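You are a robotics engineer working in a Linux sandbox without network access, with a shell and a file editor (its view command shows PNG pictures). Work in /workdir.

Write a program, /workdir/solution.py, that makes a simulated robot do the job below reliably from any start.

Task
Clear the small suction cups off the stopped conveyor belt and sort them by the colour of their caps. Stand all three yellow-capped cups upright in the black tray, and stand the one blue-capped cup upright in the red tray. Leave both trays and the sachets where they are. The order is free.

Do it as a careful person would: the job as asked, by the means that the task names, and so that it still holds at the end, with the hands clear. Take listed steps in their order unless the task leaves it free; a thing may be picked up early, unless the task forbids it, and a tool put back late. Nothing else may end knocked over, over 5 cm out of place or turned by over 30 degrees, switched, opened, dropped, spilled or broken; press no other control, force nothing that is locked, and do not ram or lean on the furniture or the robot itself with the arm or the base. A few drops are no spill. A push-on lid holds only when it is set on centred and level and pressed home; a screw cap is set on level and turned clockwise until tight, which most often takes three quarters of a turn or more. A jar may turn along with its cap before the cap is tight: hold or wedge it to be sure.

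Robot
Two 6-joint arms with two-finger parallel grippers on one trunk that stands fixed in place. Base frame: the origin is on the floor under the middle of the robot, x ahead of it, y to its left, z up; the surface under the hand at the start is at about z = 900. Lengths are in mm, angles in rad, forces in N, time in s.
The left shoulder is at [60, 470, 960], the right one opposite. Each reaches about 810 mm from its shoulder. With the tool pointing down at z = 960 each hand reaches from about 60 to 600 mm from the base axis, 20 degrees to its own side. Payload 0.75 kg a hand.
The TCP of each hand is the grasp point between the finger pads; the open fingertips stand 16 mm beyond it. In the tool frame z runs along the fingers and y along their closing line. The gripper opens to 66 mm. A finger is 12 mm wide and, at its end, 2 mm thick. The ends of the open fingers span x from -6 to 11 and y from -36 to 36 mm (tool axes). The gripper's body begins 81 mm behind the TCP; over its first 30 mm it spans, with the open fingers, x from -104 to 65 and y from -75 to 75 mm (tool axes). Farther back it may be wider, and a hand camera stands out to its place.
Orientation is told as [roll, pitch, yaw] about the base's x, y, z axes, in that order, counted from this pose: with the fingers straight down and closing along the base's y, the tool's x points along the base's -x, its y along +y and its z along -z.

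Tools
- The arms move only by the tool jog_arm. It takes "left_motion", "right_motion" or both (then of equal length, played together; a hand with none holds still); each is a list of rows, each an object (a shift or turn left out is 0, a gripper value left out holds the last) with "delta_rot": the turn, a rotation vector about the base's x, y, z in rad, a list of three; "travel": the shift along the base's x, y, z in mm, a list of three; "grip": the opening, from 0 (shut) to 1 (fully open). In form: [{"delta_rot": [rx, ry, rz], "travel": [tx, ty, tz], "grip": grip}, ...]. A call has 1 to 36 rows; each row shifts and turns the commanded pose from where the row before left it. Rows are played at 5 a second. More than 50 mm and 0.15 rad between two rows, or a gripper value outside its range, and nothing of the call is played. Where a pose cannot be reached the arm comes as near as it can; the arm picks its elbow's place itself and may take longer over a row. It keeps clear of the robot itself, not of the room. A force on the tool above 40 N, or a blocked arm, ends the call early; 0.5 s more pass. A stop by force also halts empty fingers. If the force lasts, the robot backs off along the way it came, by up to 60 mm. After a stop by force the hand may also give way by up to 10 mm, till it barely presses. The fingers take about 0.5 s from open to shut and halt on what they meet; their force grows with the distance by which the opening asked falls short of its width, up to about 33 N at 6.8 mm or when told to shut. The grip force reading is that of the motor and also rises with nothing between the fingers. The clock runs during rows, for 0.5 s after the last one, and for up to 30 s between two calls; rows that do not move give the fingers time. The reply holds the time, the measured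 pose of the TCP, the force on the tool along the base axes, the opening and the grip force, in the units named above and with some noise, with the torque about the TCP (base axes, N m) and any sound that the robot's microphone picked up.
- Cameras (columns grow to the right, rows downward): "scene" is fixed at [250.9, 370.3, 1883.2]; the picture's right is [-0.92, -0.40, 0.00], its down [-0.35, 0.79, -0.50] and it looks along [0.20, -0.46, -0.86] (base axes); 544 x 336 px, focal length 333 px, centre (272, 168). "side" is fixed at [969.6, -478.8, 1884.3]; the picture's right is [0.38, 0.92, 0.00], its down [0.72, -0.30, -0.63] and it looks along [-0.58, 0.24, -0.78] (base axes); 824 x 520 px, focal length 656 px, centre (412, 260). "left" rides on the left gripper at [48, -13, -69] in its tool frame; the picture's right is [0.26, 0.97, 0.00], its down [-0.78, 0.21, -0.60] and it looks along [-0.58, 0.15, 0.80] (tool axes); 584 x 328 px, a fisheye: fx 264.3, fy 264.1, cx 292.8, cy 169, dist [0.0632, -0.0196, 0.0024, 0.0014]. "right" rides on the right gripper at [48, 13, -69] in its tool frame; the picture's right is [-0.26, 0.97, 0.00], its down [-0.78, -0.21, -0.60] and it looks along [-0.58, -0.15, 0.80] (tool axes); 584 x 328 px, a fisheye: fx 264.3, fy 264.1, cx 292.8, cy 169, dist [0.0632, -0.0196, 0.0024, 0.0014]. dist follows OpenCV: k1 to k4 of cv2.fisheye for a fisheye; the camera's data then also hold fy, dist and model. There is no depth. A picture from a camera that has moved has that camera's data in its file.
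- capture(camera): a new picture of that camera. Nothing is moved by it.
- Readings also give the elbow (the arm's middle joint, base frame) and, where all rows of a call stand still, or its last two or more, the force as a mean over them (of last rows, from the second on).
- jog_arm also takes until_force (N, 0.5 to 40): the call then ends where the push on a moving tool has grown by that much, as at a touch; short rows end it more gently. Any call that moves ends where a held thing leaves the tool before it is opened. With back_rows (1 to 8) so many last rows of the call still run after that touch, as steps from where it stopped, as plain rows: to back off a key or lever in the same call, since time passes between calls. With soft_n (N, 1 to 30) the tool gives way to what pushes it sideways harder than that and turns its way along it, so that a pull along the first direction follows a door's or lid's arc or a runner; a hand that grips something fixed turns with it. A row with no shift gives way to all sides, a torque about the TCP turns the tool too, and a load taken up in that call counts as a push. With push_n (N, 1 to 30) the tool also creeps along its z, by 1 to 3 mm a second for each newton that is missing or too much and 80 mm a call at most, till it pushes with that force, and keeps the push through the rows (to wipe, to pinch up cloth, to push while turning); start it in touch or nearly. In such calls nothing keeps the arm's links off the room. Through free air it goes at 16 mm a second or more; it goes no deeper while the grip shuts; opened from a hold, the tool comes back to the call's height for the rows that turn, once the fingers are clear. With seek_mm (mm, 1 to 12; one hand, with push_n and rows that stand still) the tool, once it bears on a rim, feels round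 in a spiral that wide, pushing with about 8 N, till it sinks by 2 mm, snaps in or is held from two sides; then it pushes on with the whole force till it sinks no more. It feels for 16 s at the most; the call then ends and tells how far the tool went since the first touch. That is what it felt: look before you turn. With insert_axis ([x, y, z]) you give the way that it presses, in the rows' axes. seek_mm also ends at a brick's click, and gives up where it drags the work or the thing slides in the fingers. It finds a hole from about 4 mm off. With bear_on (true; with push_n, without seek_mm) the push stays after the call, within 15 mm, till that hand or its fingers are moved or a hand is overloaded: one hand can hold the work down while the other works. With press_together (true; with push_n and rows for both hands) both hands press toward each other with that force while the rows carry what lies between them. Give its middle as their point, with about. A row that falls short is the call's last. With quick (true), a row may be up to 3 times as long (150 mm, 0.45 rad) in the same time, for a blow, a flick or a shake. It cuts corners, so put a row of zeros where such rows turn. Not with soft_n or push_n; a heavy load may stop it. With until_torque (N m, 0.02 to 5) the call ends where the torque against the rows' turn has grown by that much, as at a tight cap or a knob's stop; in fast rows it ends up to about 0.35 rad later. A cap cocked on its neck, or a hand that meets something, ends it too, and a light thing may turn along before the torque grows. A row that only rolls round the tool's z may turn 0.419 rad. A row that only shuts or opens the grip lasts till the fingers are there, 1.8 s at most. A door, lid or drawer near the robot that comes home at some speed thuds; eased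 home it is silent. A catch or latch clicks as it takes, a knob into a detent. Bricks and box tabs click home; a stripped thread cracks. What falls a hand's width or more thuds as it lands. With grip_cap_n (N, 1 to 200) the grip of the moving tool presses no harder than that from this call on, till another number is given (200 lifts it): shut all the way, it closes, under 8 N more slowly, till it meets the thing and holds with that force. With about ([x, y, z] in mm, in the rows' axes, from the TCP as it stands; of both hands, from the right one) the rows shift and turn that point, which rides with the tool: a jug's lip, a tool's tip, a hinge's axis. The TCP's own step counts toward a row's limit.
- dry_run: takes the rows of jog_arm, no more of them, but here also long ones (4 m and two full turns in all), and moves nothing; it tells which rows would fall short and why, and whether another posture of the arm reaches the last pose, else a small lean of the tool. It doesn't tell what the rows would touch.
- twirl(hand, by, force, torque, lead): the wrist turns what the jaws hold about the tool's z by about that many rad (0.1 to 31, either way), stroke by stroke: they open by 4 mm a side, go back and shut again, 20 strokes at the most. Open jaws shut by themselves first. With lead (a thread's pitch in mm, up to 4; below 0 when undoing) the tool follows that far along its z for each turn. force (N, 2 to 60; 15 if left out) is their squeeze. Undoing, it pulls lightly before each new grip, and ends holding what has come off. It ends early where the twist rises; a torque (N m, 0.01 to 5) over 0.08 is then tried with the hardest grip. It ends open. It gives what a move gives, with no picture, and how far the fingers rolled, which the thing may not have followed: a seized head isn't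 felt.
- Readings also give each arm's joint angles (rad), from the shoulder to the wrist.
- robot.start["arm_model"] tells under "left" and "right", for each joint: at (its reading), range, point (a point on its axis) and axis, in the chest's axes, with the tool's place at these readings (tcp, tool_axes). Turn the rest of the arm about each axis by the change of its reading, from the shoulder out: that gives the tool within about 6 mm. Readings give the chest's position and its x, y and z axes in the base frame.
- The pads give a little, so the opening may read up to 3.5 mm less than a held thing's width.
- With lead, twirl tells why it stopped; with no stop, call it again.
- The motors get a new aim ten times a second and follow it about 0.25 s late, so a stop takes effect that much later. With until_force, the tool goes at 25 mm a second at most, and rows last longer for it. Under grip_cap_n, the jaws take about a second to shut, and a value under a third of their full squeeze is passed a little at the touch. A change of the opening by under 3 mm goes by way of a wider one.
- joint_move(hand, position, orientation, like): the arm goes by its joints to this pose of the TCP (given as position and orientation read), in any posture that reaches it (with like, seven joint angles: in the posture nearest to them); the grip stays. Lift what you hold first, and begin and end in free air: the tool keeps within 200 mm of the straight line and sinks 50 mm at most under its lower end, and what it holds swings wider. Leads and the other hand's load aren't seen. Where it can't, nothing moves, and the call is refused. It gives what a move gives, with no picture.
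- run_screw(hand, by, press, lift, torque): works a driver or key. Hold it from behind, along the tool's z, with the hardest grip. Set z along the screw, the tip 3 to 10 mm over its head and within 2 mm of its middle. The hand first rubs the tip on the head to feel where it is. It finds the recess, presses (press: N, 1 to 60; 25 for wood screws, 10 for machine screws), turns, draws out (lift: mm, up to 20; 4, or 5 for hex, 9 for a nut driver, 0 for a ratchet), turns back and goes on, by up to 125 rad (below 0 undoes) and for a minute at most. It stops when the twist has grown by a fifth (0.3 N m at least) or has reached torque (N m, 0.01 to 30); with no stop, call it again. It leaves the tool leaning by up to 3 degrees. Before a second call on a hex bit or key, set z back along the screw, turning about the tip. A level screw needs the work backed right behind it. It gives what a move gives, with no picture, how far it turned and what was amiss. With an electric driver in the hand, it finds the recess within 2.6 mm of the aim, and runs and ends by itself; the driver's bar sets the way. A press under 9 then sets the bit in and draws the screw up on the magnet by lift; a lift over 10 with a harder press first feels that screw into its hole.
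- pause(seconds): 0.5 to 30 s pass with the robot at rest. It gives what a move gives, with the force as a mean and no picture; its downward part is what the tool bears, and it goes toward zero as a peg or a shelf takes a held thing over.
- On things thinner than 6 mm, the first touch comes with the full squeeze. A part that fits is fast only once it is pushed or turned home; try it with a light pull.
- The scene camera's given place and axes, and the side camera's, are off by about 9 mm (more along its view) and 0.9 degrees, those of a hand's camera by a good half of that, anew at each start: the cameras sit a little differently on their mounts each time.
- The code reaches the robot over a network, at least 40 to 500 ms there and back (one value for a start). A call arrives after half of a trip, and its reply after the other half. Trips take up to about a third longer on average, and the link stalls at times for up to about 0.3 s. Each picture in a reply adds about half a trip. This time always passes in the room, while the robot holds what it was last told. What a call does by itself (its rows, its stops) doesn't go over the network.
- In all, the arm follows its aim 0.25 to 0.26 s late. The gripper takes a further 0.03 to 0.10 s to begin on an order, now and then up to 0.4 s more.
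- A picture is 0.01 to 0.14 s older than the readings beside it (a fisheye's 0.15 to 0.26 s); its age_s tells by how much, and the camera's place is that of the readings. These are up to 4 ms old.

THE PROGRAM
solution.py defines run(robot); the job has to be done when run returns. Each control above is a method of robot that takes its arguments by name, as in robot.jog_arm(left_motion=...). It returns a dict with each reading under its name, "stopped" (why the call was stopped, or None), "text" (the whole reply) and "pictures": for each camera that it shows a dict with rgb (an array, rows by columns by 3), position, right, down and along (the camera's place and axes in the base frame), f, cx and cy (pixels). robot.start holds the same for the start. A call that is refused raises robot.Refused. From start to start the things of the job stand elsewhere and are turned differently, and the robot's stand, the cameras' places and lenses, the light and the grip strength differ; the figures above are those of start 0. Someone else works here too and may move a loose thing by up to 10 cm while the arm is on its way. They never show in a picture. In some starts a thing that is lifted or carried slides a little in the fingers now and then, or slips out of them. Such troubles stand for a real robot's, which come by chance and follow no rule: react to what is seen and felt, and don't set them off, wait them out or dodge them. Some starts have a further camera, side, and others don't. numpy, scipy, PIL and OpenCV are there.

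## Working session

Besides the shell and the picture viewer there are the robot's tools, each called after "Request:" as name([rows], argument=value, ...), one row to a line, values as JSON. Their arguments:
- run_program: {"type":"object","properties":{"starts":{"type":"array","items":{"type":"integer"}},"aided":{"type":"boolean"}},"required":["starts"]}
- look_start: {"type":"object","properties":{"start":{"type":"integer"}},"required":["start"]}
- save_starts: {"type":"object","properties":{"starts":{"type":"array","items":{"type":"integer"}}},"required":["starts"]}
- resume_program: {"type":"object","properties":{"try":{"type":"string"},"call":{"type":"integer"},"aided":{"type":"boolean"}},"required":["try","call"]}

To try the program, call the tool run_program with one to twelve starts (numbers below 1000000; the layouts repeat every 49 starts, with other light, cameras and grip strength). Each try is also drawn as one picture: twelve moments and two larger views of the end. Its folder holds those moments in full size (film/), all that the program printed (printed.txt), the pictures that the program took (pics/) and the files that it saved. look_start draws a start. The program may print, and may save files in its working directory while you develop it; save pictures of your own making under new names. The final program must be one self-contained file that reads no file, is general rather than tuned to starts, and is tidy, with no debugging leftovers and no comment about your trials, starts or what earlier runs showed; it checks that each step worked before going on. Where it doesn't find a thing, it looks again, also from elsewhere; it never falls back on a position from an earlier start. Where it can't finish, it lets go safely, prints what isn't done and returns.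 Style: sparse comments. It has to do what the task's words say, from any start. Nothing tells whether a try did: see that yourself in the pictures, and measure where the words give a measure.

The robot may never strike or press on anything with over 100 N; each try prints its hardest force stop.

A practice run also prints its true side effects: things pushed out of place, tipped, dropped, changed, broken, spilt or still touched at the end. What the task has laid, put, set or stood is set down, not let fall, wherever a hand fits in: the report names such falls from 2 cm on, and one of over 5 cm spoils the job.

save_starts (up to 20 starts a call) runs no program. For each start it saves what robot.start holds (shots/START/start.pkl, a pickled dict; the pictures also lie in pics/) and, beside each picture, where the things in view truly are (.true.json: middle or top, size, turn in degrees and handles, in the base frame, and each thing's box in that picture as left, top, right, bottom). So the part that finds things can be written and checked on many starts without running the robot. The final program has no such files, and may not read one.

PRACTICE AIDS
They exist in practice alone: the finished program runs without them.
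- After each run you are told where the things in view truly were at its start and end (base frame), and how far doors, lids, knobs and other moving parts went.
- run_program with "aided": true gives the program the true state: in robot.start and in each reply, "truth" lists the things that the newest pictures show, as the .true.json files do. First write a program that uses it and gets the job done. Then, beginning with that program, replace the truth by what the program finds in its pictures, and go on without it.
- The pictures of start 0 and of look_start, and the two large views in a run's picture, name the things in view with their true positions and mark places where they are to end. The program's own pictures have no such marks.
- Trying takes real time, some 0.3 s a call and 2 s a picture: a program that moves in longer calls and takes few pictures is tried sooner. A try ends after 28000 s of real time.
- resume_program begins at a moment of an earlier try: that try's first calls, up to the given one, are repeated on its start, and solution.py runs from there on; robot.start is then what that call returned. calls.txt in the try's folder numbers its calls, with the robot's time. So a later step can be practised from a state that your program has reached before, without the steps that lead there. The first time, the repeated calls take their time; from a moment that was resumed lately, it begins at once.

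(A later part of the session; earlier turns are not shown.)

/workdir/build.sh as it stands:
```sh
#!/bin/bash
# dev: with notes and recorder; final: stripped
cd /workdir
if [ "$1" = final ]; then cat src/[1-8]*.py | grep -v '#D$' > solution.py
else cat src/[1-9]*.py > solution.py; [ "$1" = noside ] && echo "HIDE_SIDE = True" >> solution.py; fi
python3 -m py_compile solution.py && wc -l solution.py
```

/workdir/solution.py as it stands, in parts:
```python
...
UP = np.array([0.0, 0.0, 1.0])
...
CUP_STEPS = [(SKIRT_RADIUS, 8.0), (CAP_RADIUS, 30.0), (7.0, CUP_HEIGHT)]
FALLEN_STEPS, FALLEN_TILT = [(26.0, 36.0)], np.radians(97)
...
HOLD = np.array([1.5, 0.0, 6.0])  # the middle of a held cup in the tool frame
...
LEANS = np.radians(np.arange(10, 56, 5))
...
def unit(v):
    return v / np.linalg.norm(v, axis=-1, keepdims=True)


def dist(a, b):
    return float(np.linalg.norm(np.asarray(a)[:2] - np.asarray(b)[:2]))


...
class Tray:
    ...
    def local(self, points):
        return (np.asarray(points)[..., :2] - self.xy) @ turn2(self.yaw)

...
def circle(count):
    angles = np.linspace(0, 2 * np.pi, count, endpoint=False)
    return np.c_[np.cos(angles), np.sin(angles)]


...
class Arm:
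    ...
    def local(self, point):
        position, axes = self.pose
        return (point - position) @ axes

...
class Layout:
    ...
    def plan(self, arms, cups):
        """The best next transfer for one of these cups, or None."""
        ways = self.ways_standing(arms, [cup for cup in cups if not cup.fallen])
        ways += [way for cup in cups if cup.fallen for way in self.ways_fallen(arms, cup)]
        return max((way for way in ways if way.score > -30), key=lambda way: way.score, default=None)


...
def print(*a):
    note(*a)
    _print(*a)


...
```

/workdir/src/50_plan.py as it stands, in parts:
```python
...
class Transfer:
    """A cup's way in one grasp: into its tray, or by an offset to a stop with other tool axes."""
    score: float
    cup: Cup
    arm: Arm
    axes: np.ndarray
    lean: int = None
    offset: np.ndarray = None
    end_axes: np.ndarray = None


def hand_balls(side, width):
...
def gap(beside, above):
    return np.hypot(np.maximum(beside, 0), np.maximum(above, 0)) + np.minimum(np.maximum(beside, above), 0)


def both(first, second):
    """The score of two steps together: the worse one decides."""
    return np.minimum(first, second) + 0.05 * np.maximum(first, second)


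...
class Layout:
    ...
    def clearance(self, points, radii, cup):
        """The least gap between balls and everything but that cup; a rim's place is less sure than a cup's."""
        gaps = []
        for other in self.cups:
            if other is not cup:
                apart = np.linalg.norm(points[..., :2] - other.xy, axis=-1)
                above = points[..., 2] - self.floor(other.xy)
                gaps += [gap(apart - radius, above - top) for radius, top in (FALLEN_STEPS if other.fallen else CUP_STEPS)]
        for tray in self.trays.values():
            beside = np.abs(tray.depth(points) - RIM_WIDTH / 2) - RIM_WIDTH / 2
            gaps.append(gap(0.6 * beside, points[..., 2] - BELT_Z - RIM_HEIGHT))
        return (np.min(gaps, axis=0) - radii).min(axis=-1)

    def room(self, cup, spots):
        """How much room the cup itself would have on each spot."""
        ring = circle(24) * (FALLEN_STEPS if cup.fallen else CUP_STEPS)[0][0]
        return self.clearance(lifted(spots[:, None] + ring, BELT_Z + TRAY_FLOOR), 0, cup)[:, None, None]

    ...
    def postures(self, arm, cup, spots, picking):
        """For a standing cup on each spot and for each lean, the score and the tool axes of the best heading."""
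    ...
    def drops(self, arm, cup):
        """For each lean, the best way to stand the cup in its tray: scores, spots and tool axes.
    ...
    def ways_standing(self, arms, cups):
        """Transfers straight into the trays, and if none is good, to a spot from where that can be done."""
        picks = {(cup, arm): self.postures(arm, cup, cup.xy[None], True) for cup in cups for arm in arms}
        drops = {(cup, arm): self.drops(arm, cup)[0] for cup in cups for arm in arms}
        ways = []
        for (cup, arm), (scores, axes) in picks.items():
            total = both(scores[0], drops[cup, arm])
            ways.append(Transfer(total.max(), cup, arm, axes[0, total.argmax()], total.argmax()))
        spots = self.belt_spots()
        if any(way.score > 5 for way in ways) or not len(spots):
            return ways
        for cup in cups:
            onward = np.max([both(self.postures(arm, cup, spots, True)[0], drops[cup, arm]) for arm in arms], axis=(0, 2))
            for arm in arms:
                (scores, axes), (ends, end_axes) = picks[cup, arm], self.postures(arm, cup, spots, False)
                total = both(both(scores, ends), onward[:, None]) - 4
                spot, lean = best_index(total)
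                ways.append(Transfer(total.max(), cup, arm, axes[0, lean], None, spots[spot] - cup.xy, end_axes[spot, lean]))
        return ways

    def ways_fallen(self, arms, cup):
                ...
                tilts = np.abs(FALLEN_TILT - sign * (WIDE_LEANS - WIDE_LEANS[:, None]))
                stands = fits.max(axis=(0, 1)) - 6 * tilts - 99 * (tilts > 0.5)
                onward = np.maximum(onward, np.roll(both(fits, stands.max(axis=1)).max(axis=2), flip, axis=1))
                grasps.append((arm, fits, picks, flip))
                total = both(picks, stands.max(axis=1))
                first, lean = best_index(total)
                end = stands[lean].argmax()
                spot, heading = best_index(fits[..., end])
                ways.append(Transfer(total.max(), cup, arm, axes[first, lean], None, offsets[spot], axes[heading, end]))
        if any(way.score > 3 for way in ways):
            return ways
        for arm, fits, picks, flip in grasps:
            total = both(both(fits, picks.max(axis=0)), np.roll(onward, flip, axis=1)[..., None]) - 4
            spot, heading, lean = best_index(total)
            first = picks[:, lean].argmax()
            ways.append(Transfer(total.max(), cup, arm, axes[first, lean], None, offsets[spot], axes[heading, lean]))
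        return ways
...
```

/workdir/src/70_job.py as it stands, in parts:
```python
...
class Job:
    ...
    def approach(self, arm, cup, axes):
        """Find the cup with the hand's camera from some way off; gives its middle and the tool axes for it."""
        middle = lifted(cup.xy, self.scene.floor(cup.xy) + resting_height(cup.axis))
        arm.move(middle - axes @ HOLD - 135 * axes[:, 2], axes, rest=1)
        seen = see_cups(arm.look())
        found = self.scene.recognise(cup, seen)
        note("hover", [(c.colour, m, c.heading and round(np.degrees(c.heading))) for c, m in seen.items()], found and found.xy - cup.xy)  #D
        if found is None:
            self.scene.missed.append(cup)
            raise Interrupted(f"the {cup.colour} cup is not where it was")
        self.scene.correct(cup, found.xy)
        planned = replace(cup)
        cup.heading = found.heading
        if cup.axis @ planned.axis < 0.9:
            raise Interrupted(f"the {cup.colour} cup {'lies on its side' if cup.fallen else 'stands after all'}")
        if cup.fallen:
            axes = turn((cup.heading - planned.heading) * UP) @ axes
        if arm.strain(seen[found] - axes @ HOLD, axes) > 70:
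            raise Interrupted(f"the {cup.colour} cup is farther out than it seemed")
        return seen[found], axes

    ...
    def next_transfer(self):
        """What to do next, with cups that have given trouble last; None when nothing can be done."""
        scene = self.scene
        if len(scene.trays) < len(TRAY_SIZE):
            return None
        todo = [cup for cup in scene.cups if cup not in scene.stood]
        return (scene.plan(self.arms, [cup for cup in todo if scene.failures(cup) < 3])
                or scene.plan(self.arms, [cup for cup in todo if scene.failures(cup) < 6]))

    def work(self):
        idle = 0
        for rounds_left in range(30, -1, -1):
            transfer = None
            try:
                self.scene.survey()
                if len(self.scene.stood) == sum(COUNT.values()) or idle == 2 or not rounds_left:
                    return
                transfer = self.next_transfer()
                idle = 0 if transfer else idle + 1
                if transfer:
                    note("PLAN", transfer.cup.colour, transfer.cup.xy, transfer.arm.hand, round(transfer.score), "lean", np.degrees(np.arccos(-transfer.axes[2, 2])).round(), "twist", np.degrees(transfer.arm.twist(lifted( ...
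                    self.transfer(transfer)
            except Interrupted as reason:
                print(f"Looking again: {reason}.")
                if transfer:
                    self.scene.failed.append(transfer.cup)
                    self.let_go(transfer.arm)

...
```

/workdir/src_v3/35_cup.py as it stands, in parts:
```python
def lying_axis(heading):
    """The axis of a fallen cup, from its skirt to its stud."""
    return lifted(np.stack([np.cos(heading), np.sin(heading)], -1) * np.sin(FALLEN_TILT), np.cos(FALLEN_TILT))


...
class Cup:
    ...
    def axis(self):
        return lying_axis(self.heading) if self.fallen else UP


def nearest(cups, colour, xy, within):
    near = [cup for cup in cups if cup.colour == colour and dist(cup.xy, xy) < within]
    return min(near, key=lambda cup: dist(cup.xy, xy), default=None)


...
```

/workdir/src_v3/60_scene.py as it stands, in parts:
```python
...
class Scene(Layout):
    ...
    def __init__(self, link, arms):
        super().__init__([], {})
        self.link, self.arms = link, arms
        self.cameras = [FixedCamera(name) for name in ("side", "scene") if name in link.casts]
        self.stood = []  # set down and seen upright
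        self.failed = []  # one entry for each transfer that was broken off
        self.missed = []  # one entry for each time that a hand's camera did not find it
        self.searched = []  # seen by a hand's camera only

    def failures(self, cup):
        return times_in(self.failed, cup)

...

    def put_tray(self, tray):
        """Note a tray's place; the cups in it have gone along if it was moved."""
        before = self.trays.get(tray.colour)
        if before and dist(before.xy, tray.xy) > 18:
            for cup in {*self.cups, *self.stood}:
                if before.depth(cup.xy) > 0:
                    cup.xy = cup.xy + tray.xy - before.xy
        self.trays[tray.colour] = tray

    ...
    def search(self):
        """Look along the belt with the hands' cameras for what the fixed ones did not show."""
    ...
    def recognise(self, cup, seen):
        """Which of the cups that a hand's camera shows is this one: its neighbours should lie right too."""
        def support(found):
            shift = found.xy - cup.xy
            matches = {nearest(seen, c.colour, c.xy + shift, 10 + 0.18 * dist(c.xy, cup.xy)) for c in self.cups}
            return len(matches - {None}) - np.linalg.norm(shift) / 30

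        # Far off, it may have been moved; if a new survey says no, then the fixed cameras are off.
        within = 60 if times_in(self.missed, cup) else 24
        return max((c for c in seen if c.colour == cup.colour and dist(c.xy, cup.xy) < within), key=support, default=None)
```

```bash
cd /workdir && python3 - <<'E'
p='/workdir/src/70_job.py'; s=open(p).read()
old=s[s.index("        todo = [cup for cup in scene.cups if cup not in scene.stood]"):s.index("    def work(self):")]
new='''        todo = [cup for cup in scene.cups if cup not in scene.stood and scene.failures(cup) < 6]
        transfer = scene.plan(self.arms, [cup for cup in todo if scene.failures(cup) < 3]) or scene.plan(self.arms, todo)
        for _ in range(2):
            if transfer is None:
                for cup in todo:
                    scene.assume_nearer(cup)
                transfer = scene.plan(self.arms, todo)
        return transfer

'''
s=s.replace(old,new)
s=s.replace("axes @ HOLD, axes) > 70:","axes @ HOLD, axes) > 90:")
open(p,'w').write(s)
p='/workdir/src/60_scene.py'; s=open(p).read()
s=s.replace('''    def put_tray(self, tray):''','''    def assume_nearer(self, cup):
        """A cup that seems just out of reach may not be so; the hand's camera will tell."""
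        shoulder = min((arm.shoulder for arm in self.arms), key=lambda place: dist(place, cup.xy))
        cup.xy = cup.xy + 9 * unit(shoulder[:2] - cup.xy)
        self.searched.append(cup)

    def put_tray(self, tray):''')
s=s.replace("self.searched = []  # seen by a hand's camera only","self.loose = []  # their places do not come from the fixed cameras").replace("self.searched","self.loose")
s=s.replace("self.loose","self.untied")
open(p,'w').write(s)
E
./build.sh final && awk 'length>120{print FILENAME": "FNR": "length}' solution.py; python3 - <<'E'
import ast,re,collections
src=open('/workdir/solution.py').read(); tree=ast.parse(src)
words=collections.Counter(re.findall(r'[A-Za-z_]\w*',src))
names=set()
for n in ast.walk(tree):
    if isinstance(n,(ast.FunctionDef,ast.ClassDef)): names.add(n.name)
    if isinstance(n,ast.Attribute) and isinstance(n.ctx,ast.Store): names.add(n.attr)
for n in tree.body:
    if isinstance(n,ast.Assign): names|={x.id for x in ast.walk(n) if isinstance(x,ast.Name) and isinstance(x.ctx,ast.Store)}
print('used once:',[n for n in names if words[n]<2])
for f in ast.walk(tree):
    if isinstance(f,ast.FunctionDef):
        st={x.id for x in ast.walk(f) if isinstance(x,ast.Name) and isinstance(x.ctx,ast.Store)}|{a.arg for a in f.args.args}
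        ld={x.id for x in ast.walk(f) if isinstance(x,ast.Name) and isinstance(x.ctx,ast.Load)}
        if st-ld-{'_','self'}: print(f.name,st-ld-{'_','self'})
print([l for l in src.splitlines() if re.search(r'\bnote\(|truth|open\(',l)])
E
```

```text
1229 solution.py
solution.py: 733: 123
solution.py: 791: 123
solution.py: 808: 122
solution.py: 813: 125
solution.py: 1045: 122
solution.py: 1193: 121
used once: ['run']
[]
```

```bash
cd /workdir && sed -i 's/self\.untied/self.unsurveyed/g' src/*.py && python3 - <<'E'
def sub(p,a,b):
    s=open(p).read(); assert a in s,(p,a); open(p,'w').write(s.replace(a,b))
P='/workdir/src/50_plan.py'
sub(P,'''                gaps += [gap(apart - radius, above - top) for radius, top in (FALLEN_STEPS if other.fallen else CUP_STEPS)]''','''                gaps += [gap(apart - radius, above - top) for radius, top in other.steps]''')
sub(P,"ring = circle(24) * (FALLEN_STEPS if cup.fallen else CUP_STEPS)[0][0]","ring = circle(24) * cup.steps[0][0]")
sub('/workdir/src/35_cup.py','''        return lying_axis(self.heading) if self.fallen else UP
''','''        return lying_axis(self.heading) if self.fallen else UP

    @property
    def steps(self):
        """The room that it takes, as radii and heights of cylinders."""
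        return FALLEN_STEPS if self.fallen else CUP_STEPS
''')
sub(P,'''            onward = np.max([both(self.postures(arm, cup, spots, True)[0], drops[cup, arm]) for arm in arms], axis=(0, 2))
''','''            onward = [both(self.postures(arm, cup, spots, True)[0], drops[cup, arm]) for arm in arms]
''')
sub(P,"total = both(both(scores, ends), onward[:, None]) - 4","total = both(both(scores, ends), np.max(onward, axis=(0, 2))[:, None]) - 4")
sub(P,"ways.append(Transfer(total.max(), cup, arm, axes[0, lean], None, spots[spot] - cup.xy, end_axes[spot, lean]))","ways.append(Transfer(total.max(), cup, arm, axes[0, lean], spots[spot] - cup.xy, end_axes[spot, lean]))")
sub(P,"axes[first, lean], None, offsets[spot]","axes[first, lean], offsets[spot]")
sub(P,"axes[0, total.argmax()], total.argmax()))","axes[0, total.argmax()], lean=total.argmax()))")
sub(P,'''    lean: int = None
    offset: np.ndarray = None
    end_axes: np.ndarray = None
''','''    offset: np.ndarray = None
    end_axes: np.ndarray = None
    lean: int = None  # an index into LEANS
''')
sub('/workdir/src/60_scene.py','''        return max((c for c in seen if c.colour == cup.colour and dist(c.xy, cup.xy) < within), key=support, default=None)''','''        near = [c for c in seen if c.colour == cup.colour and dist(c.xy, cup.xy) < within]
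        return max(near, key=support, default=None)''')
sub('/workdir/src/70_job.py','''        transfer = scene.plan(self.arms, [cup for cup in todo if scene.failures(cup) < 3]) or scene.plan(self.arms, todo)
''','''        easy = [cup for cup in todo if scene.failures(cup) < 3]
        transfer = scene.plan(self.arms, easy) or scene.plan(self.arms, todo)
''')
E
./build.sh final && awk 'length>120{print FNR": "$0}' solution.py; sed -n '/^class Scene/,/^class Load/p' solution.py | head -135
```

```text
1236 solution.py
796:         costs = np.min([np.linalg.norm((tray.local(spots) - [0, y]) * [0.12, 0.35], axis=1) + row[y] for y in row], axis=0)
class Scene(Layout):
    """The layout as the cameras show it, and what has been learnt about single cups."""

    def __init__(self, link, arms):
        super().__init__([], {})
        self.link, self.arms = link, arms
        self.cameras = [FixedCamera(name) for name in ("side", "scene") if name in link.casts]
        self.stood = []  # set down and seen upright
        self.failed = []  # one entry for each transfer that was broken off
        self.missed = []  # one entry for each time that a hand's camera did not find it
        self.unsurveyed = []  # their places do not come from the fixed cameras

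    def failures(self, cup):
        return times_in(self.failed, cup)

    def lacking(self, colour):
        return COUNT[colour] - sum(cup.colour == colour for cup in self.cups)

    def complete(self):
        return len(self.trays) == len(TRAY_SIZE) and not any(self.lacking(colour) for colour in COUNT)

    def correct(self, cup, xy):
        """Take over from a hand's camera where a cup is, and with that how far the fixed cameras are off."""
        shift = xy - cup.xy
        if cup in self.unsurveyed:
            cup.xy = xy
            return
        for camera in self.cameras:
            camera.shift = camera.shift + shift
        for thing in [*{*self.cups, *self.stood, *self.failed, *self.missed}, *self.trays.values()]:
            thing.xy = thing.xy + shift

    def assume_nearer(self, cup):
        """A cup that seems just out of reach may not be so; the hand's camera will tell."""
        shoulder = min((arm.shoulder for arm in self.arms), key=lambda place: dist(place, cup.xy))
        cup.xy = cup.xy + 9 * unit(shoulder[:2] - cup.xy)
        self.unsurveyed.append(cup)

    def put_tray(self, tray):
        """Note a tray's place; the cups in it have gone along if it was moved."""
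        before = self.trays.get(tray.colour)
        if before and dist(before.xy, tray.xy) > 18:
            for cup in {*self.cups, *self.stood}:
                if before.depth(cup.xy) > 0:
                    cup.xy = cup.xy + tray.xy - before.xy
        self.trays[tray.colour] = tray

    def survey(self):
        for arm in self.arms:
            arm.park()
        sightings, trays = [], {colour: [] for colour in TRAY_SIZE}
        for camera in self.cameras:
            view, visible = camera.view(self.link, self.arms)
            sightings.append([(Cup(colour, xy + camera.shift), share)
                              for colour in COUNT for xy, share in find_caps(view, colour)])
            for colour in TRAY_SIZE:
                tray = find_tray(view, visible, colour, camera.trays.get(colour))
                camera.trays.pop(colour, None)
                if tray.score > 0.4:
                    camera.trays[colour] = tray
                    trays[colour].append((camera, tray))
        if len(sightings) == 2:
            shift, count = align(*([cup for cup, _ in seen] for seen in sightings), 70)
            for camera, seen, part in zip(self.cameras, sightings, (0.5, -0.5)):
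                if count >= 2:
                    camera.shift = camera.shift + part * shift
                    for cup, _ in seen:
                        cup.xy = cup.xy + part * shift
        for colour, found in trays.items():
            if found:
                self.put_tray(merge_trays([replace(t, xy=t.xy + c.shift) for c, t in found]))
            else:
                self.trays.pop(colour, None)
        fallen = [cup for cup in self.cups if cup.fallen]
        self.cups = merge_cups([(cup, share) for cup, share in sum(sightings, []) if times_in(self.missed, cup) < 3])
        for before in fallen:
            (nearest(self.cups, before.colour, before.xy, 22) or before).heading = before.heading
        self.unsurveyed = []
        if not self.complete():
            self.search()
        self.confirm_stood()

    def confirm_stood(self):
        """A cup counts as stood for as long as it is seen in its tray where it was set."""
        before, self.stood = self.stood, []
        for cup in before:
            now = nearest(self.cups, cup.colour, cup.xy, 22) or nearest(self.unsurveyed, cup.colour, cup.xy, 45)
            if now and now not in self.stood and self.is_sorted(now) and not now.fallen:
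                self.stood.append(now)
            elif self.is_sorted(cup):
                self.failed.append(cup)

    def search(self):
        """Look along the belt with the hands' cameras for what the fixed ones did not show."""
        for arm in self.arms:
            for heading in -arm.side * np.array([0.8, 0.45, 0.1]):
                if not self.complete():
                    arm.move(lifted(arm.shoulder[:2] + turn2(heading) @ [470, 0], BELT_Z + 170),
                             tool_axes(heading, 0.1), rest=1)
                    self.add_seen(arm.look())
            arm.park()

    def add_seen(self, view):
        seen = [cup for cup in see_cups(view) if all(lo < c < hi for c, (lo, hi) in zip(cup.xy, AREA))]
        known = [nearest(seen, cup.colour, cup.xy, 45) for cup in self.cups]
        for cup in seen:
            if cup not in known and self.lacking(cup.colour):
                self.cups.append(cup)
                self.unsurveyed.append(cup)
        for colour in TRAY_SIZE.keys() - self.trays.keys():
            tray = find_tray(view, np.ones(view.rgb.shape[:2], bool), colour)
            if tray.score > 0.45:
                self.trays[colour] = tray

    def follow_trays(self):
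        """Look past the arms whether a tray has been moved since the survey."""
        views, changed = [camera.view(self.link, self.arms) for camera in self.cameras], False
        for colour, tray in self.trays.items():
            gain, moved = 0.0, []
            for camera, (view, visible) in zip(self.cameras, views):
                if colour in camera.trays:
                    before = camera.trays[colour]
                    now, kept = find_tray(view, visible, colour, before), find_tray(view, visible, colour, before, 8)
                    if now.score > 0.4:
                        gain = max(gain, now.score - kept.score)
                        moved.append((camera, now))
            if gain > 0.15:
                self.put_tray(merge_trays([replace(t, xy=t.xy + c.shift) for c, t in moved]))
                changed |= dist(tray.xy, self.trays[colour].xy) > 10
        return changed

    def recognise(self, cup, seen):
        """Which of the cups that a hand's camera shows is this one: its neighbours should lie right too."""
        def support(found):
            shift = found.xy - cup.xy
```

```bash
cd /workdir && python3 - <<'E'
P='/workdir/src/50_plan.py'; s=open(P).read()
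a='''        costs = np.min([np.linalg.norm((tray.local(spots) - [0, y]) * [0.12, 0.35], axis=1) + row[y] for y in row], axis=0)
'''
b='''        across, along = tray.local(spots).T
        costs = np.min([np.hypot(0.12 * across, 0.35 * (along - y)) + row[y] for y in row], axis=0)
'''
assert a in s; open(P,'w').write(s.replace(a,b))
E
./build.sh final && awk 'length>120{print FNR": "$0}' solution.py; cd dev && python3 -W ignore t6.py | head -30; rm -rf ../src_v4; cp -r ../src ../src_v4
```

```text
1237 solution.py
 2 |yl s5 l35 t0  n5 worst 5 3s
 5 |yl s-3 l45 t19 R[483. -56.] n5 worst -3 3s
 8 |yr s4 l55 t0 R[519. -43.] n6 worst 4 4s
 9 |yl s4 l55 t0 R[523. -66.] n5 worst 4 4s
11 |yr s6 l45 t-19  |yl s-1 l40 t-36 R[456. -11.] n5 worst -1 3s
15 |yr s6 l10 t63  n5 worst 6 3s
18 |yr s6 l35 t0  n5 worst 6 3s
20 |yl s4 l50 t-38 R[460.   3.] n6 worst 4 6s
21 |yr s5 l40 t-54  n5 worst 5 2s
22 |yl s-1 l40 t0 R[516. -43.] n5 worst -1 2s
23 |yl s5 l45 t0  n5 worst 5 3s
26 |yr s5 l35 t-53  n5 worst 5 4s
29 |yl s-7 l55 t19 R[471. -79.] n5 worst -7 2s
34 |yr s-4 l45 t0  n5 worst -4 5s
38 |yl s5 l35 t0 R[439. -31.] n5 worst 5 3s
45 |yr s5 l35 t-53  n5 worst 5 3s
47 |yl s3 l55 t0 R[430. -39.] n6 worst 3 8s
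```

Request:
run_program(starts=[400,401,402,403,404,405,406,407,408,409,410,411])

```text
start 400: the program ran to its end; ended at 288 s after 217 calls; force stops 0; side effects: none; picture: runs/017_start400/film.png
truly, at the start (base frame, mm): yellow-capped suction cup middle [610.0, -99.0, 921.0], turned -141.0 degrees; black parts tray top [587.0, -250.0, 904.0], turned -82.0 degrees; yellow-capped suction cup middle [545.0, -38.0, 921.0], turned -81.0 degrees; yellow-capped suction cup middle [647.0, -15.0, 921.0], turned 58.0 degrees; blue-capped suction cup middle [580.0, 40.0, 921.0], turned 43.0 degrees; red hold tray top [590.0, 162.0, 904.0], turned -94.0 degrees; black parts tray middle [587.0, -250.0, 914.0], turned -82.0 degrees; weed killer sachet middle [470.0, 320.0, 903.0], turned -172.0 degrees; red hold tray middle [590.0, 162.0, 914.0], turned -94.0 degrees
truly, at the end (base frame, mm): yellow-capped suction cup middle [588.0, -223.0, 925.0], turned -76.0 degrees; black parts tray top [587.0, -250.0, 904.0], turned -81.0 degrees; yellow-capped suction cup middle [646.0, -241.0, 925.0], turned -99.0 degrees; yellow-capped suction cup middle [526.0, -256.0, 925.0], turned 28.0 degrees; blue-capped suction cup middle [587.0, 164.0, 925.0], turned 18.0 degrees; red hold tray top [590.0, 162.0, 904.0], turned -94.0 degrees; weed killer sachet middle [470.0, 320.0, 903.0], turned -172.0 degrees; weed killer sachet middle [485.0, 520.0, 903.0], turned 166.0 degrees; black parts tray middle [587.0, -250.0, 914.0], turned -81.0 degrees
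truly, parts that move: belt direction switch turns from 0 (shut) to 60 (open) degrees: 0 at the start, 0 to 0 on the way, 0 at the end; belt speed switch turns from 0 (shut) to 60 (open) degrees: 0 at the start, 0 to 0 on the way, 0 at the end; check scale tare button slides from 0 (shut) to 2 (open) mm: -0 at the start, -0 to -0 on the way, -0 at the end
Done: 3 of 3 yellow-capped cups seen standing in the black tray.
Done: 1 of 1 blue-capped cups seen standing in the red tray.

start 401: the program ran to its end; ended at 204 s after 195 calls; force stops 0; side effects: none; picture: runs/017_start401/film.png
truly, at the start (base frame, mm): yellow-capped suction cup middle [575.0, -120.0, 921.0], turned 39.0 degrees; black parts tray top [500.0, -250.0, 904.0], turned 90.0 degrees; yellow-capped suction cup middle [531.0, -47.0, 921.0], turned 90.0 degrees; yellow-capped suction cup middle [641.0, 5.0, 921.0], turned -82.0 degrees; blue-capped suction cup middle [472.0, 80.0, 921.0], turned -36.0 degrees; red hold tray top [500.0, 210.0, 904.0], turned 90.0 degrees; black parts tray middle [500.0, -250.0, 914.0], turned 90.0 degrees; red hold tray middle [500.0, 210.0, 914.0], turned 90.0 degrees; weed killer sachet middle [420.0, 320.0, 903.0], turned -172.0 degrees
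truly, at the end (base frame, mm): yellow-capped suction cup middle [504.0, -253.0, 925.0], turned -15.0 degrees; black parts tray top [500.0, -250.0, 904.0], turned 90.0 degrees; yellow-capped suction cup middle [562.0, -252.0, 925.0], turned 72.0 degrees; yellow-capped suction cup middle [444.0, -252.0, 925.0], turned -139.0 degrees; blue-capped suction cup middle [500.0, 210.0, 925.0], turned -21.0 degrees; red hold tray top [500.0, 210.0, 904.0], turned 90.0 degrees; weed killer sachet middle [420.0, 320.0, 903.0], turned -172.0 degrees; black parts tray middle [500.0, -250.0, 914.0], turned 90.0 degrees; weed killer sachet middle [435.0, 520.0, 903.0], turned 166.0 degrees; red hold tray middle [500.0, 210.0, 914.0], turned 90.0 degrees
truly, parts that move: belt direction switch turns from 0 (shut) to 60 (open) degrees: 0 at the start, 0 to 0 on the way, 0 at the end; belt speed switch turns from 0 (shut) to 60 (open) degrees: 0 at the start, 0 to 0 on the way, 0 at the end; check scale tare button slides from 0 (shut) to 2 (open) mm: -0 at the start, -0 to -0 on the way, -0 at the end
Done: 3 of 3 yellow-capped cups seen standing in the black tray.
Done: 1 of 1 blue-capped cups seen standing in the red tray.

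start 402: the program ran to its end; ended at 266 s after 235 calls; force stops 0; side effects: none; picture: runs/017_start402/film.png
truly, at the start (base frame, mm): yellow-capped suction cup middle [570.0, -23.0, 921.0], turned -3.0 degrees; black parts tray top [500.0, -150.0, 904.0], turned 90.0 degrees; yellow-capped suction cup middle [514.0, 48.0, 921.0], turned -134.0 degrees; yellow-capped suction cup middle [622.0, 129.0, 921.0], turned -100.0 degrees; blue-capped suction cup middle [495.0, 165.0, 921.0], turned 19.0 degrees; red hold tray top [573.0, 382.0, 904.0], turned 178.0 degrees; black parts tray middle [500.0, -150.0, 914.0], turned 90.0 degrees; weed killer sachet middle [420.0, 420.0, 903.0], turned -172.0 degrees
truly, at the end (base frame, mm): yellow-capped suction cup middle [434.0, -149.0, 925.0], turned -33.0 degrees; black parts tray top [500.0, -150.0, 904.0], turned 90.0 degrees; yellow-capped suction cup middle [554.0, -149.0, 925.0], turned -169.0 degrees; yellow-capped suction cup middle [497.0, -147.0, 925.0], turned -133.0 degrees; blue-capped suction cup middle [570.0, 379.0, 925.0], turned 50.0 degrees; red hold tray top [573.0, 382.0, 904.0], turned 178.0 degrees; weed killer sachet middle [420.0, 420.0, 903.0], turned -172.0 degrees; black parts tray middle [500.0, -150.0, 914.0], turned 90.0 degrees; red hold tray middle [573.0, 382.0, 914.0], turned 178.0 degrees; weed killer sachet middle [435.0, 620.0, 903.0], turned 166.0 degrees
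truly, parts that move: belt direction switch turns from 0 (shut) to 60 (open) degrees: 0 at the start, 0 to 0 on the way, 0 at the end; belt speed switch turns from 0 (shut) to 60 (open) degrees: 0 at the start, 0 to 0 on the way, 0 at the end; check scale tare button slides from 0 (shut) to 2 (open) mm: -0 at the start, -0 to -0 on the way, -0 at the end
Looking again: the blue cup has moved.
Done: 3 of 3 yellow-capped cups seen standing in the black tray.
Done: 1 of 1 blue-capped cups seen standing in the red tray.

start 403: the program ran to its end; ended at 228 s after 203 calls; force stops 0; side effects: none; picture: runs/017_start403/film.png
truly, at the start (base frame, mm): yellow-capped suction cup middle [608.0, -17.0, 921.0], turned 115.0 degrees; black parts tray top [491.0, -209.0, 904.0], turned 5.0 degrees; yellow-capped suction cup middle [467.0, 8.0, 921.0], turned 9.0 degrees; yellow-capped suction cup middle [643.0, 114.0, 921.0], turned 82.0 degrees; blue-capped suction cup middle [528.0, 53.0, 921.0], turned 160.0 degrees; red hold tray top [575.0, 255.0, 904.0], turned -173.0 degrees; black parts tray middle [491.0, -209.0, 914.0], turned 5.0 degrees; weed killer sachet middle [420.0, 370.0, 903.0], turned -172.0 degrees; red hold tray middle [575.0, 255.0, 914.0], turned -173.0 degrees
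truly, at the end (base frame, mm): yellow-capped suction cup middle [522.0, -271.0, 925.0], turned 39.0 degrees; black parts tray top [491.0, -209.0, 904.0], turned 5.0 degrees; yellow-capped suction cup middle [477.0, -141.0, 925.0], turned 74.0 degrees; yellow-capped suction cup middle [490.0, -210.0, 925.0], turned 80.0 degrees; blue-capped suction cup middle [574.0, 257.0, 925.0], turned -176.0 degrees; red hold tray top [575.0, 255.0, 904.0], turned -173.0 degrees; weed killer sachet middle [420.0, 370.0, 903.0], turned -172.0 degrees; black parts tray middle [491.0, -209.0, 914.0], turned 5.0 degrees; weed killer sachet middle [435.0, 570.0, 903.0], turned 166.0 degrees; red hold tray middle [575.0, 255.0, 914.0], turned -173.0 degrees
truly, parts that move: belt direction switch turns from 0 (shut) to 60 (open) degrees: 0 at the start, 0 to 0 on the way, 0 at the end
Looking again: the blue cup has moved.
Done: 3 of 3 yellow-capped cups seen standing in the black tray.
Done: 1 of 1 blue-capped cups seen standing in the red tray.

start 404: the program ran to its end; ended at 227 s after 197 calls; force stops 0; side effects: none; picture: runs/017_start404/film.png
truly, at the start (base frame, mm): yellow-capped suction cup middle [554.0, -75.0, 921.0], turned -158.0 degrees; black parts tray top [483.0, -220.0, 904.0], turned -96.0 degrees; yellow-capped suction cup middle [527.0, 51.0, 921.0], turned -19.0 degrees; yellow-capped suction cup middle [656.0, 96.0, 921.0], turned -134.0 degrees; blue-capped suction cup middle [529.0, 114.0, 921.0], turned -33.0 degrees; red hold tray top [500.0, 260.0, 904.0], turned 90.0 degrees; black parts tray middle [483.0, -220.0, 914.0], turned -96.0 degrees; red hold tray middle [500.0, 260.0, 914.0], turned 90.0 degrees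; weed killer sachet middle [420.0, 370.0, 903.0], turned -172.0 degrees
truly, at the end (base frame, mm): yellow-capped suction cup middle [487.0, -217.0, 925.0], turned 163.0 degrees; black parts tray top [483.0, -220.0, 904.0], turned -95.0 degrees; yellow-capped suction cup middle [545.0, -229.0, 925.0], turned -56.0 degrees; yellow-capped suction cup middle [424.0, -212.0, 925.0], turned 158.0 degrees; blue-capped suction cup middle [495.0, 266.0, 925.0], turned -68.0 degrees; red hold tray top [500.0, 260.0, 904.0], turned 90.0 degrees; weed killer sachet middle [420.0, 370.0, 903.0], turned -172.0 degrees; black parts tray middle [483.0, -220.0, 914.0], turned -95.0 degrees; red hold tray middle [500.0, 260.0, 914.0], turned 90.0 degrees; weed killer sachet middle [435.0, 570.0, 903.0], turned 166.0 degrees
truly, parts that move: belt direction switch turns from 0 (shut) to 60 (open) degrees: 0 at the start, 0 to 0 on the way, 0 at the end; belt speed switch turns from 0 (shut) to 60 (open) degrees: 0 at the start, 0 to 0 on the way, 0 at the end
Done: 3 of 3 yellow-capped cups seen standing in the black tray.
Done: 1 of 1 blue-capped cups seen standing in the red tray.

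start 405: the program ran to its end; ended at 199 s after 192 calls; force stops 0; side effects: none; picture: runs/017_start405/film.png
truly, at the start (base frame, mm): yellow-capped suction cup middle [550.0, -50.0, 921.0], turned 0.0 degrees; black parts tray top [541.0, -230.0, 904.0], turned -39.0 degrees; yellow-capped suction cup middle [474.0, -14.0, 921.0], turned 178.0 degrees; yellow-capped suction cup middle [567.0, 30.0, 921.0], turned 44.0 degrees; blue-capped suction cup middle [501.0, 60.0, 921.0], turned 93.0 degrees; red hold tray top [606.0, 300.0, 904.0], turned -3.0 degrees; black parts tray middle [541.0, -230.0, 914.0], turned -39.0 degrees; weed killer sachet middle [420.0, 370.0, 903.0], turned -172.0 degrees; red hold tray middle [606.0, 300.0, 914.0], turned -3.0 degrees
truly, at the end (base frame, mm): yellow-capped suction cup middle [537.0, -236.0, 925.0], turned -48.0 degrees; black parts tray top [541.0, -230.0, 904.0], turned -39.0 degrees; yellow-capped suction cup middle [573.0, -186.0, 925.0], turned 160.0 degrees; yellow-capped suction cup middle [501.0, -275.0, 925.0], turned 44.0 degrees; blue-capped suction cup middle [611.0, 310.0, 925.0], turned 120.0 degrees; red hold tray top [606.0, 300.0, 904.0], turned -3.0 degrees; weed killer sachet middle [420.0, 370.0, 903.0], turned -172.0 degrees; black parts tray middle [541.0, -230.0, 914.0], turned -39.0 degrees; weed killer sachet middle [435.0, 570.0, 903.0], turned 166.0 degrees; red hold tray middle [606.0, 300.0, 914.0], turned -3.0 degrees
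truly, parts that move: belt direction switch turns from 0 (shut) to 60 (open) degrees: 0 at the start, 0 to 0 on the way, 0 at the end; check scale tare button slides from 0 (shut) to 2 (open) mm: -0 at the start, -0 to -0 on the way, -0 at the end
Done: 3 of 3 yellow-capped cups seen standing in the black tray.
Done: 1 of 1 blue-capped cups seen standing in the red tray.

start 406: the program ran to its end; ended at 290 s after 223 calls; force stops 0; side effects: none; picture: runs/017_start406/film.png
truly, at the start (base frame, mm): yellow-capped suction cup middle [583.0, 36.0, 921.0], turned 23.0 degrees; black parts tray top [526.0, -108.0, 904.0], turned -99.0 degrees; yellow-capped suction cup middle [488.0, 95.0, 921.0], turned 28.0 degrees; yellow-capped suction cup middle [621.0, 227.0, 921.0], turned 113.0 degrees; blue-capped suction cup middle [550.0, 137.0, 921.0], turned 36.0 degrees; red hold tray top [500.0, 360.0, 904.0], turned 90.0 degrees; red hold tray middle [500.0, 360.0, 914.0], turned 90.0 degrees; weed killer sachet middle [420.0, 470.0, 903.0], turned -172.0 degrees; black parts tray middle [526.0, -108.0, 914.0], turned -99.0 degrees
truly, at the end (base frame, mm): yellow-capped suction cup middle [462.0, -92.0, 925.0], turned -62.0 degrees; black parts tray top [527.0, -108.0, 904.0], turned -99.0 degrees; yellow-capped suction cup middle [582.0, -115.0, 925.0], turned -22.0 degrees; yellow-capped suction cup middle [527.0, -107.0, 925.0], turned 89.0 degrees; blue-capped suction cup middle [496.0, 361.0, 925.0], turned 72.0 degrees; red hold tray top [500.0, 360.0, 904.0], turned 90.0 degrees; weed killer sachet middle [420.0, 470.0, 903.0], turned -172.0 degrees; red hold tray middle [500.0, 360.0, 914.0], turned 90.0 degrees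; black parts tray middle [527.0, -108.0, 914.0], turned -99.0 degrees
truly, parts that move: belt direction switch turns from 0 (shut) to 60 (open) degrees: 0 at the start, 0 to 0 on the way, 0 at the end; belt speed switch turns from 0 (shut) to 60 (open) degrees: 0 at the start, 0 to 0 on the way, 0 at the end; check scale tare button slides from 0 (shut) to 2 (open) mm: -0 at the start, -0 to -0 on the way, -0 at the end; emergency stop slides from 0 (shut) to 8 (open) mm: 0 at the start, 0 to 0 on the way, 0 at the end
Done: 3 of 3 yellow-capped cups seen standing in the black tray.
Done: 1 of 1 blue-capped cups seen standing in the red tray.

start 407: the program ran to its end; ended at 222 s after 205 calls; force stops 0; side effects: none; picture: runs/017_start407/film.png
truly, at the start (base frame, mm): yellow-capped suction cup middle [530.0, -131.0, 921.0], turned 106.0 degrees; black parts tray top [500.0, -250.0, 904.0], turned 90.0 degrees; yellow-capped suction cup middle [491.0, -39.0, 921.0], turned -125.0 degrees; yellow-capped suction cup middle [588.0, 71.0, 921.0], turned -166.0 degrees; blue-capped suction cup middle [504.0, 88.0, 921.0], turned 121.0 degrees; red hold tray top [500.0, 210.0, 904.0], turned 90.0 degrees; black parts tray middle [500.0, -250.0, 914.0], turned 90.0 degrees; red hold tray middle [500.0, 210.0, 914.0], turned 90.0 degrees; weed killer sachet middle [420.0, 320.0, 903.0], turned -172.0 degrees
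truly, at the end (base frame, mm): yellow-capped suction cup middle [440.0, -249.0, 925.0], turned 24.0 degrees; black parts tray top [500.0, -250.0, 904.0], turned 90.0 degrees; yellow-capped suction cup middle [560.0, -243.0, 925.0], turned -145.0 degrees; yellow-capped suction cup middle [498.0, -242.0, 925.0], turned -175.0 degrees; blue-capped suction cup middle [499.0, 203.0, 925.0], turned 111.0 degrees; red hold tray top [500.0, 210.0, 904.0], turned 90.0 degrees; weed killer sachet middle [420.0, 320.0, 903.0], turned -172.0 degrees; black parts tray middle [500.0, -250.0, 914.0], turned 90.0 degrees; weed killer sachet middle [435.0, 520.0, 903.0], turned 166.0 degrees; red hold tray middle [500.0, 210.0, 914.0], turned 90.0 degrees
truly, parts that move: belt direction switch turns from 0 (shut) to 60 (open) degrees: 0 at the start, 0 to 0 on the way, 0 at the end; belt speed switch turns from 0 (shut) to 60 (open) degrees: 0 at the start, 0 to 0 on the way, 0 at the end
Looking again: the blue cup has moved.
Done: 3 of 3 yellow-capped cups seen standing in the black tray.
Done: 1 of 1 blue-capped cups seen standing in the red tray.

start 408: the program ran to its end; ended at 267 s after 196 calls; force stops 0; side effects: none; picture: runs/017_start408/film.png
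truly, at the start (base frame, mm): yellow-capped suction cup middle [553.0, -83.0, 921.0], turned -167.0 degrees; black parts tray top [489.0, -275.0, 904.0], turned -19.0 degrees; yellow-capped suction cup middle [482.0, -64.0, 921.0], turned -145.0 degrees; yellow-capped suction cup middle [582.0, 83.0, 921.0], turned -81.0 degrees; blue-capped suction cup middle [522.0, 22.0, 921.0], turned -131.0 degrees; red hold tray top [500.0, 210.0, 904.0], turned 90.0 degrees; black parts tray middle [489.0, -275.0, 914.0], turned -19.0 degrees; red hold tray middle [500.0, 210.0, 914.0], turned 90.0 degrees; weed killer sachet middle [420.0, 320.0, 903.0], turned -172.0 degrees
truly, at the end (base frame, mm): yellow-capped suction cup middle [490.0, -276.0, 925.0], turned 179.0 degrees; black parts tray top [489.0, -275.0, 904.0], turned -19.0 degrees; yellow-capped suction cup middle [509.0, -218.0, 925.0], turned -146.0 degrees; yellow-capped suction cup middle [472.0, -334.0, 925.0], turned -57.0 degrees; blue-capped suction cup middle [496.0, 208.0, 925.0], turned -160.0 degrees; red hold tray top [500.0, 210.0, 904.0], turned 90.0 degrees; weed killer sachet middle [420.0, 320.0, 903.0], turned -172.0 degrees; black parts tray middle [489.0, -275.0, 914.0], turned -19.0 degrees; weed killer sachet middle [435.0, 520.0, 903.0], turned 166.0 degrees; red hold tray middle [500.0, 210.0, 914.0], turned 90.0 degrees
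truly, parts that move: belt direction switch turns from 0 (shut) to 60 (open) degrees: 0 at the start, 0 to 0 on the way, 0 at the end; belt speed switch turns from 0 (shut) to 60 (open) degrees: 0 at the start, 0 to 0 on the way, 0 at the end
Done: 3 of 3 yellow-capped cups seen standing in the black tray.
Done: 1 of 1 blue-capped cups seen standing in the red tray.

start 409: the program ran to its end; ended at 227 s after 199 calls; force stops 0; side effects: none; picture: runs/017_start409/film.png
truly, at the start (base frame, mm): yellow-capped suction cup middle [550.0, -50.0, 921.0], turned 0.0 degrees; black parts tray top [495.0, -228.0, 904.0], turned 139.0 degrees; yellow-capped suction cup middle [473.0, -24.0, 921.0], turned -172.0 degrees; yellow-capped suction cup middle [566.0, 132.0, 921.0], turned 137.0 degrees; blue-capped suction cup middle [535.0, 41.0, 921.0], turned 150.0 degrees; red hold tray top [600.0, 307.0, 905.0], turned -23.0 degrees; black parts tray middle [495.0, -228.0, 914.0], turned 139.0 degrees; weed killer sachet middle [420.0, 370.0, 903.0], turned -172.0 degrees; red hold tray middle [600.0, 307.0, 915.0], turned -23.0 degrees
truly, at the end (base frame, mm): yellow-capped suction cup middle [500.0, -223.0, 925.0], turned -27.0 degrees; black parts tray top [495.0, -228.0, 904.0], turned 139.0 degrees; yellow-capped suction cup middle [537.0, -173.0, 925.0], turned -143.0 degrees; yellow-capped suction cup middle [462.0, -268.0, 925.0], turned 115.0 degrees; blue-capped suction cup middle [598.0, 308.0, 927.0], turned 176.0 degrees; red hold tray top [600.0, 307.0, 905.0], turned -23.0 degrees; weed killer sachet middle [420.0, 370.0, 903.0], turned -172.0 degrees; black parts tray middle [495.0, -228.0, 914.0], turned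 139.0 degrees; weed killer sachet middle [435.0, 570.0, 903.0], turned 166.0 degrees; red hold tray middle [600.0, 307.0, 915.0], turned -23.0 degrees
truly, parts that move: belt direction switch turns from 0 (shut) to 60 (open) degrees: 0 at the start, 0 to 0 on the way, 0 at the end
Looking again: the yellow cup has moved.
Done: 3 of 3 yellow-capped cups seen standing in the black tray.
Done: 1 of 1 blue-capped cups seen standing in the red tray.

start 410: the program ran to its end; ended at 251 s after 233 calls; force stops 0; side effects: none; picture: runs/017_start410/film.png
truly, at the start (base frame, mm): yellow-capped suction cup middle [539.0, 24.0, 921.0], turned 140.0 degrees; black parts tray top [482.0, -154.0, 904.0], turned 180.0 degrees; yellow-capped suction cup middle [470.0, 60.0, 921.0], turned 0.0 degrees; yellow-capped suction cup middle [613.0, 168.0, 921.0], turned -178.0 degrees; blue-capped suction cup middle [497.0, 140.0, 921.0], turned 155.0 degrees; red hold tray top [500.0, 310.0, 904.0], turned 90.0 degrees; black parts tray middle [482.0, -154.0, 914.0], turned 180.0 degrees; red hold tray middle [500.0, 310.0, 914.0], turned 90.0 degrees; weed killer sachet middle [420.0, 420.0, 903.0], turned -172.0 degrees
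truly, at the end (base frame, mm): yellow-capped suction cup middle [485.0, -210.0, 925.0], turned -177.0 degrees; black parts tray top [482.0, -154.0, 904.0], turned 180.0 degrees; yellow-capped suction cup middle [489.0, -88.0, 925.0], turned 3.0 degrees; yellow-capped suction cup middle [485.0, -149.0, 925.0], turned 159.0 degrees; blue-capped suction cup middle [500.0, 304.0, 925.0], turned 141.0 degrees; red hold tray top [500.0, 310.0, 904.0], turned 90.0 degrees; weed killer sachet middle [420.0, 420.0, 903.0], turned -172.0 degrees; red hold tray middle [500.0, 310.0, 914.0], turned 90.0 degrees; black parts tray middle [482.0, -154.0, 914.0], turned 180.0 degrees; weed killer sachet middle [435.0, 620.0, 903.0], turned 166.0 degrees
truly, parts that move: belt direction switch turns from 0 (shut) to 60 (open) degrees: 0 at the start, 0 to 0 on the way, 0 at the end
Done: 3 of 3 yellow-capped cups seen standing in the black tray.
Done: 1 of 1 blue-capped cups seen standing in the red tray.

start 411: the program ran to its end; ended at 216 s after 174 calls; force stops 0; side effects: none; picture: runs/017_start411/film.png
truly, at the start (base frame, mm): yellow-capped suction cup middle [546.0, -123.0, 921.0], turned -170.0 degrees; black parts tray top [532.0, -307.0, 904.0], turned 179.0 degrees; yellow-capped suction cup middle [496.0, -61.0, 921.0], turned -58.0 degrees; yellow-capped suction cup middle [603.0, -36.0, 921.0], turned -90.0 degrees; blue-capped suction cup middle [522.0, -1.0, 921.0], turned -85.0 degrees; red hold tray top [500.0, 160.0, 904.0], turned 90.0 degrees; red hold tray middle [500.0, 160.0, 914.0], turned 90.0 degrees; weed killer sachet middle [420.0, 270.0, 903.0], turned -172.0 degrees; black parts tray middle [532.0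, -307.0, 914.0], turned 179.0 degrees
truly, at the end (base frame, mm): yellow-capped suction cup middle [524.0, -306.0, 925.0], turned 144.0 degrees; black parts tray top [532.0, -307.0, 904.0], turned 179.0 degrees; yellow-capped suction cup middle [527.0, -245.0, 925.0], turned -46.0 degrees; yellow-capped suction cup middle [527.0, -365.0, 925.0], turned -43.0 degrees; blue-capped suction cup middle [492.0, 152.0, 925.0], turned -121.0 degrees; red hold tray top [500.0, 160.0, 904.0], turned 90.0 degrees; weed killer sachet middle [420.0, 270.0, 903.0], turned -172.0 degrees; weed killer sachet middle [435.0, 470.0, 903.0], turned 166.0 degrees; black parts tray middle [532.0, -307.0, 914.0], turned 179.0 degrees; red hold tray middle [500.0, 160.0, 914.0], turned 90.0 degrees
truly, parts that move: belt direction switch turns from 0 (shut) to 60 (open) degrees: 0 at the start, 0 to 0 on the way, 0 at the end; belt speed switch turns from 0 (shut) to 60 (open) degrees: 0 at the start, 0 to 0 on the way, 0 at the end; main switch turns from 0 (shut) to 90 (open) degrees: 90 at the start, 90 to 90 on the way, 90 at the end
Looking again: the right arm stopped in row 6 (right hand): the held thing left the tool; the commanded pose is now the measured one.
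Done: 3 of 3 yellow-capped cups seen standing in the black tray.
Done: 1 of 1 blue-capped cups seen standing in the red tray.
```

View /workdir/runs/017_start411/film.png

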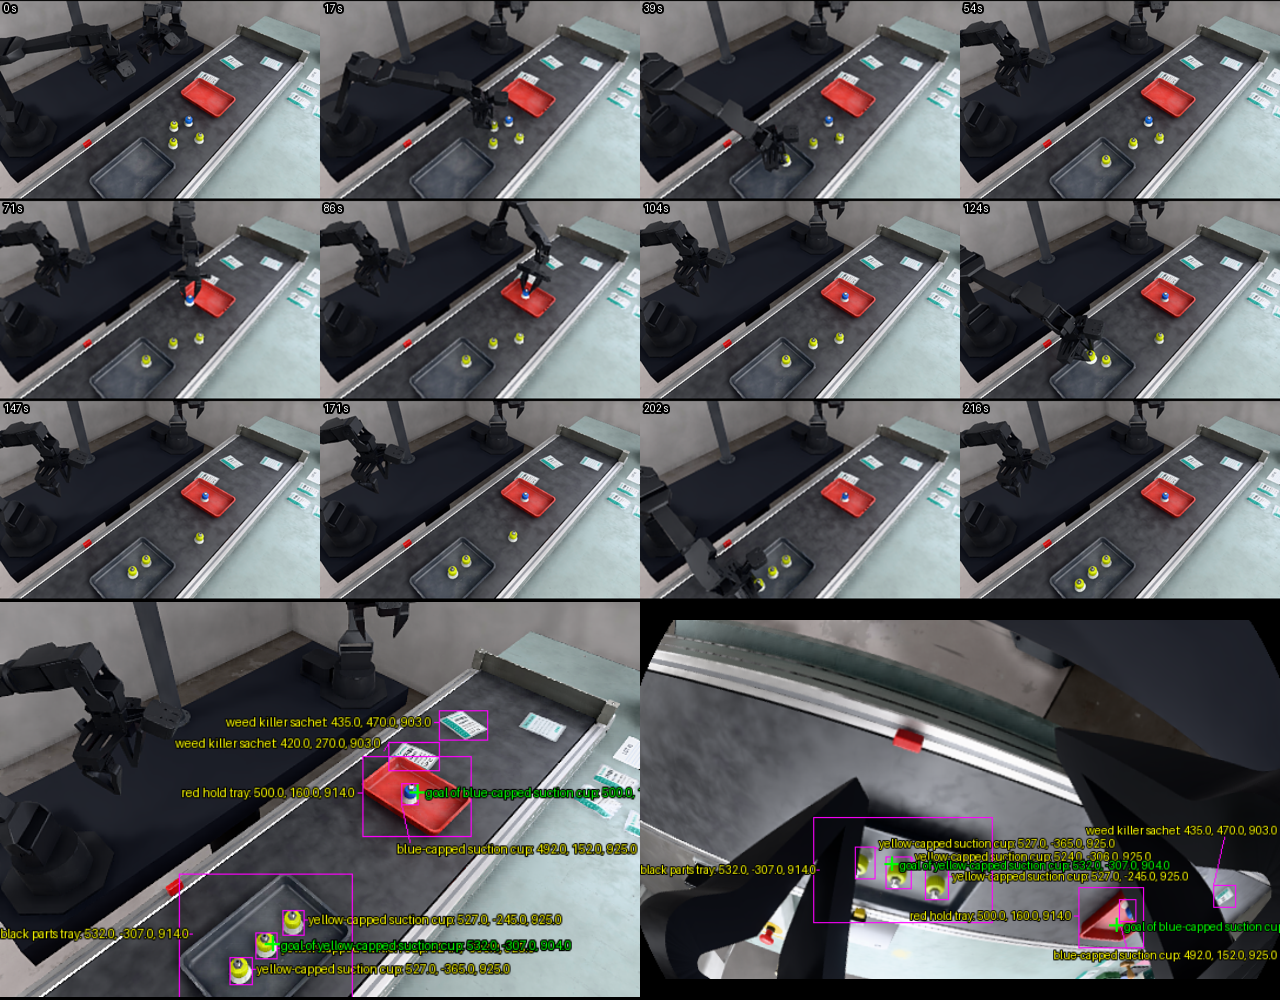

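```bash
cd /workdir && ls runs/017_start411 runs/017_start411/film; ls runs/017_start411/pics | tail -4; grep -n -i -B3 -A3 "left the tool" runs/017_start411/calls.txt | cut -c1-200
```

```text
runs/017_start411:
calls.txt
film
film.png
pics
printed.txt
solution.py

runs/017_start411/film:
00_0s.png
01_17s.png
02_39s.png
03_54s.png
04_71s.png
05_86s.png
06_104s.png
07_124s.png
08_147s.png
09_171s.png
10_202s.png
11_216s.png
198_side.json
198_side.png
199_scene.json
199_scene.png
```

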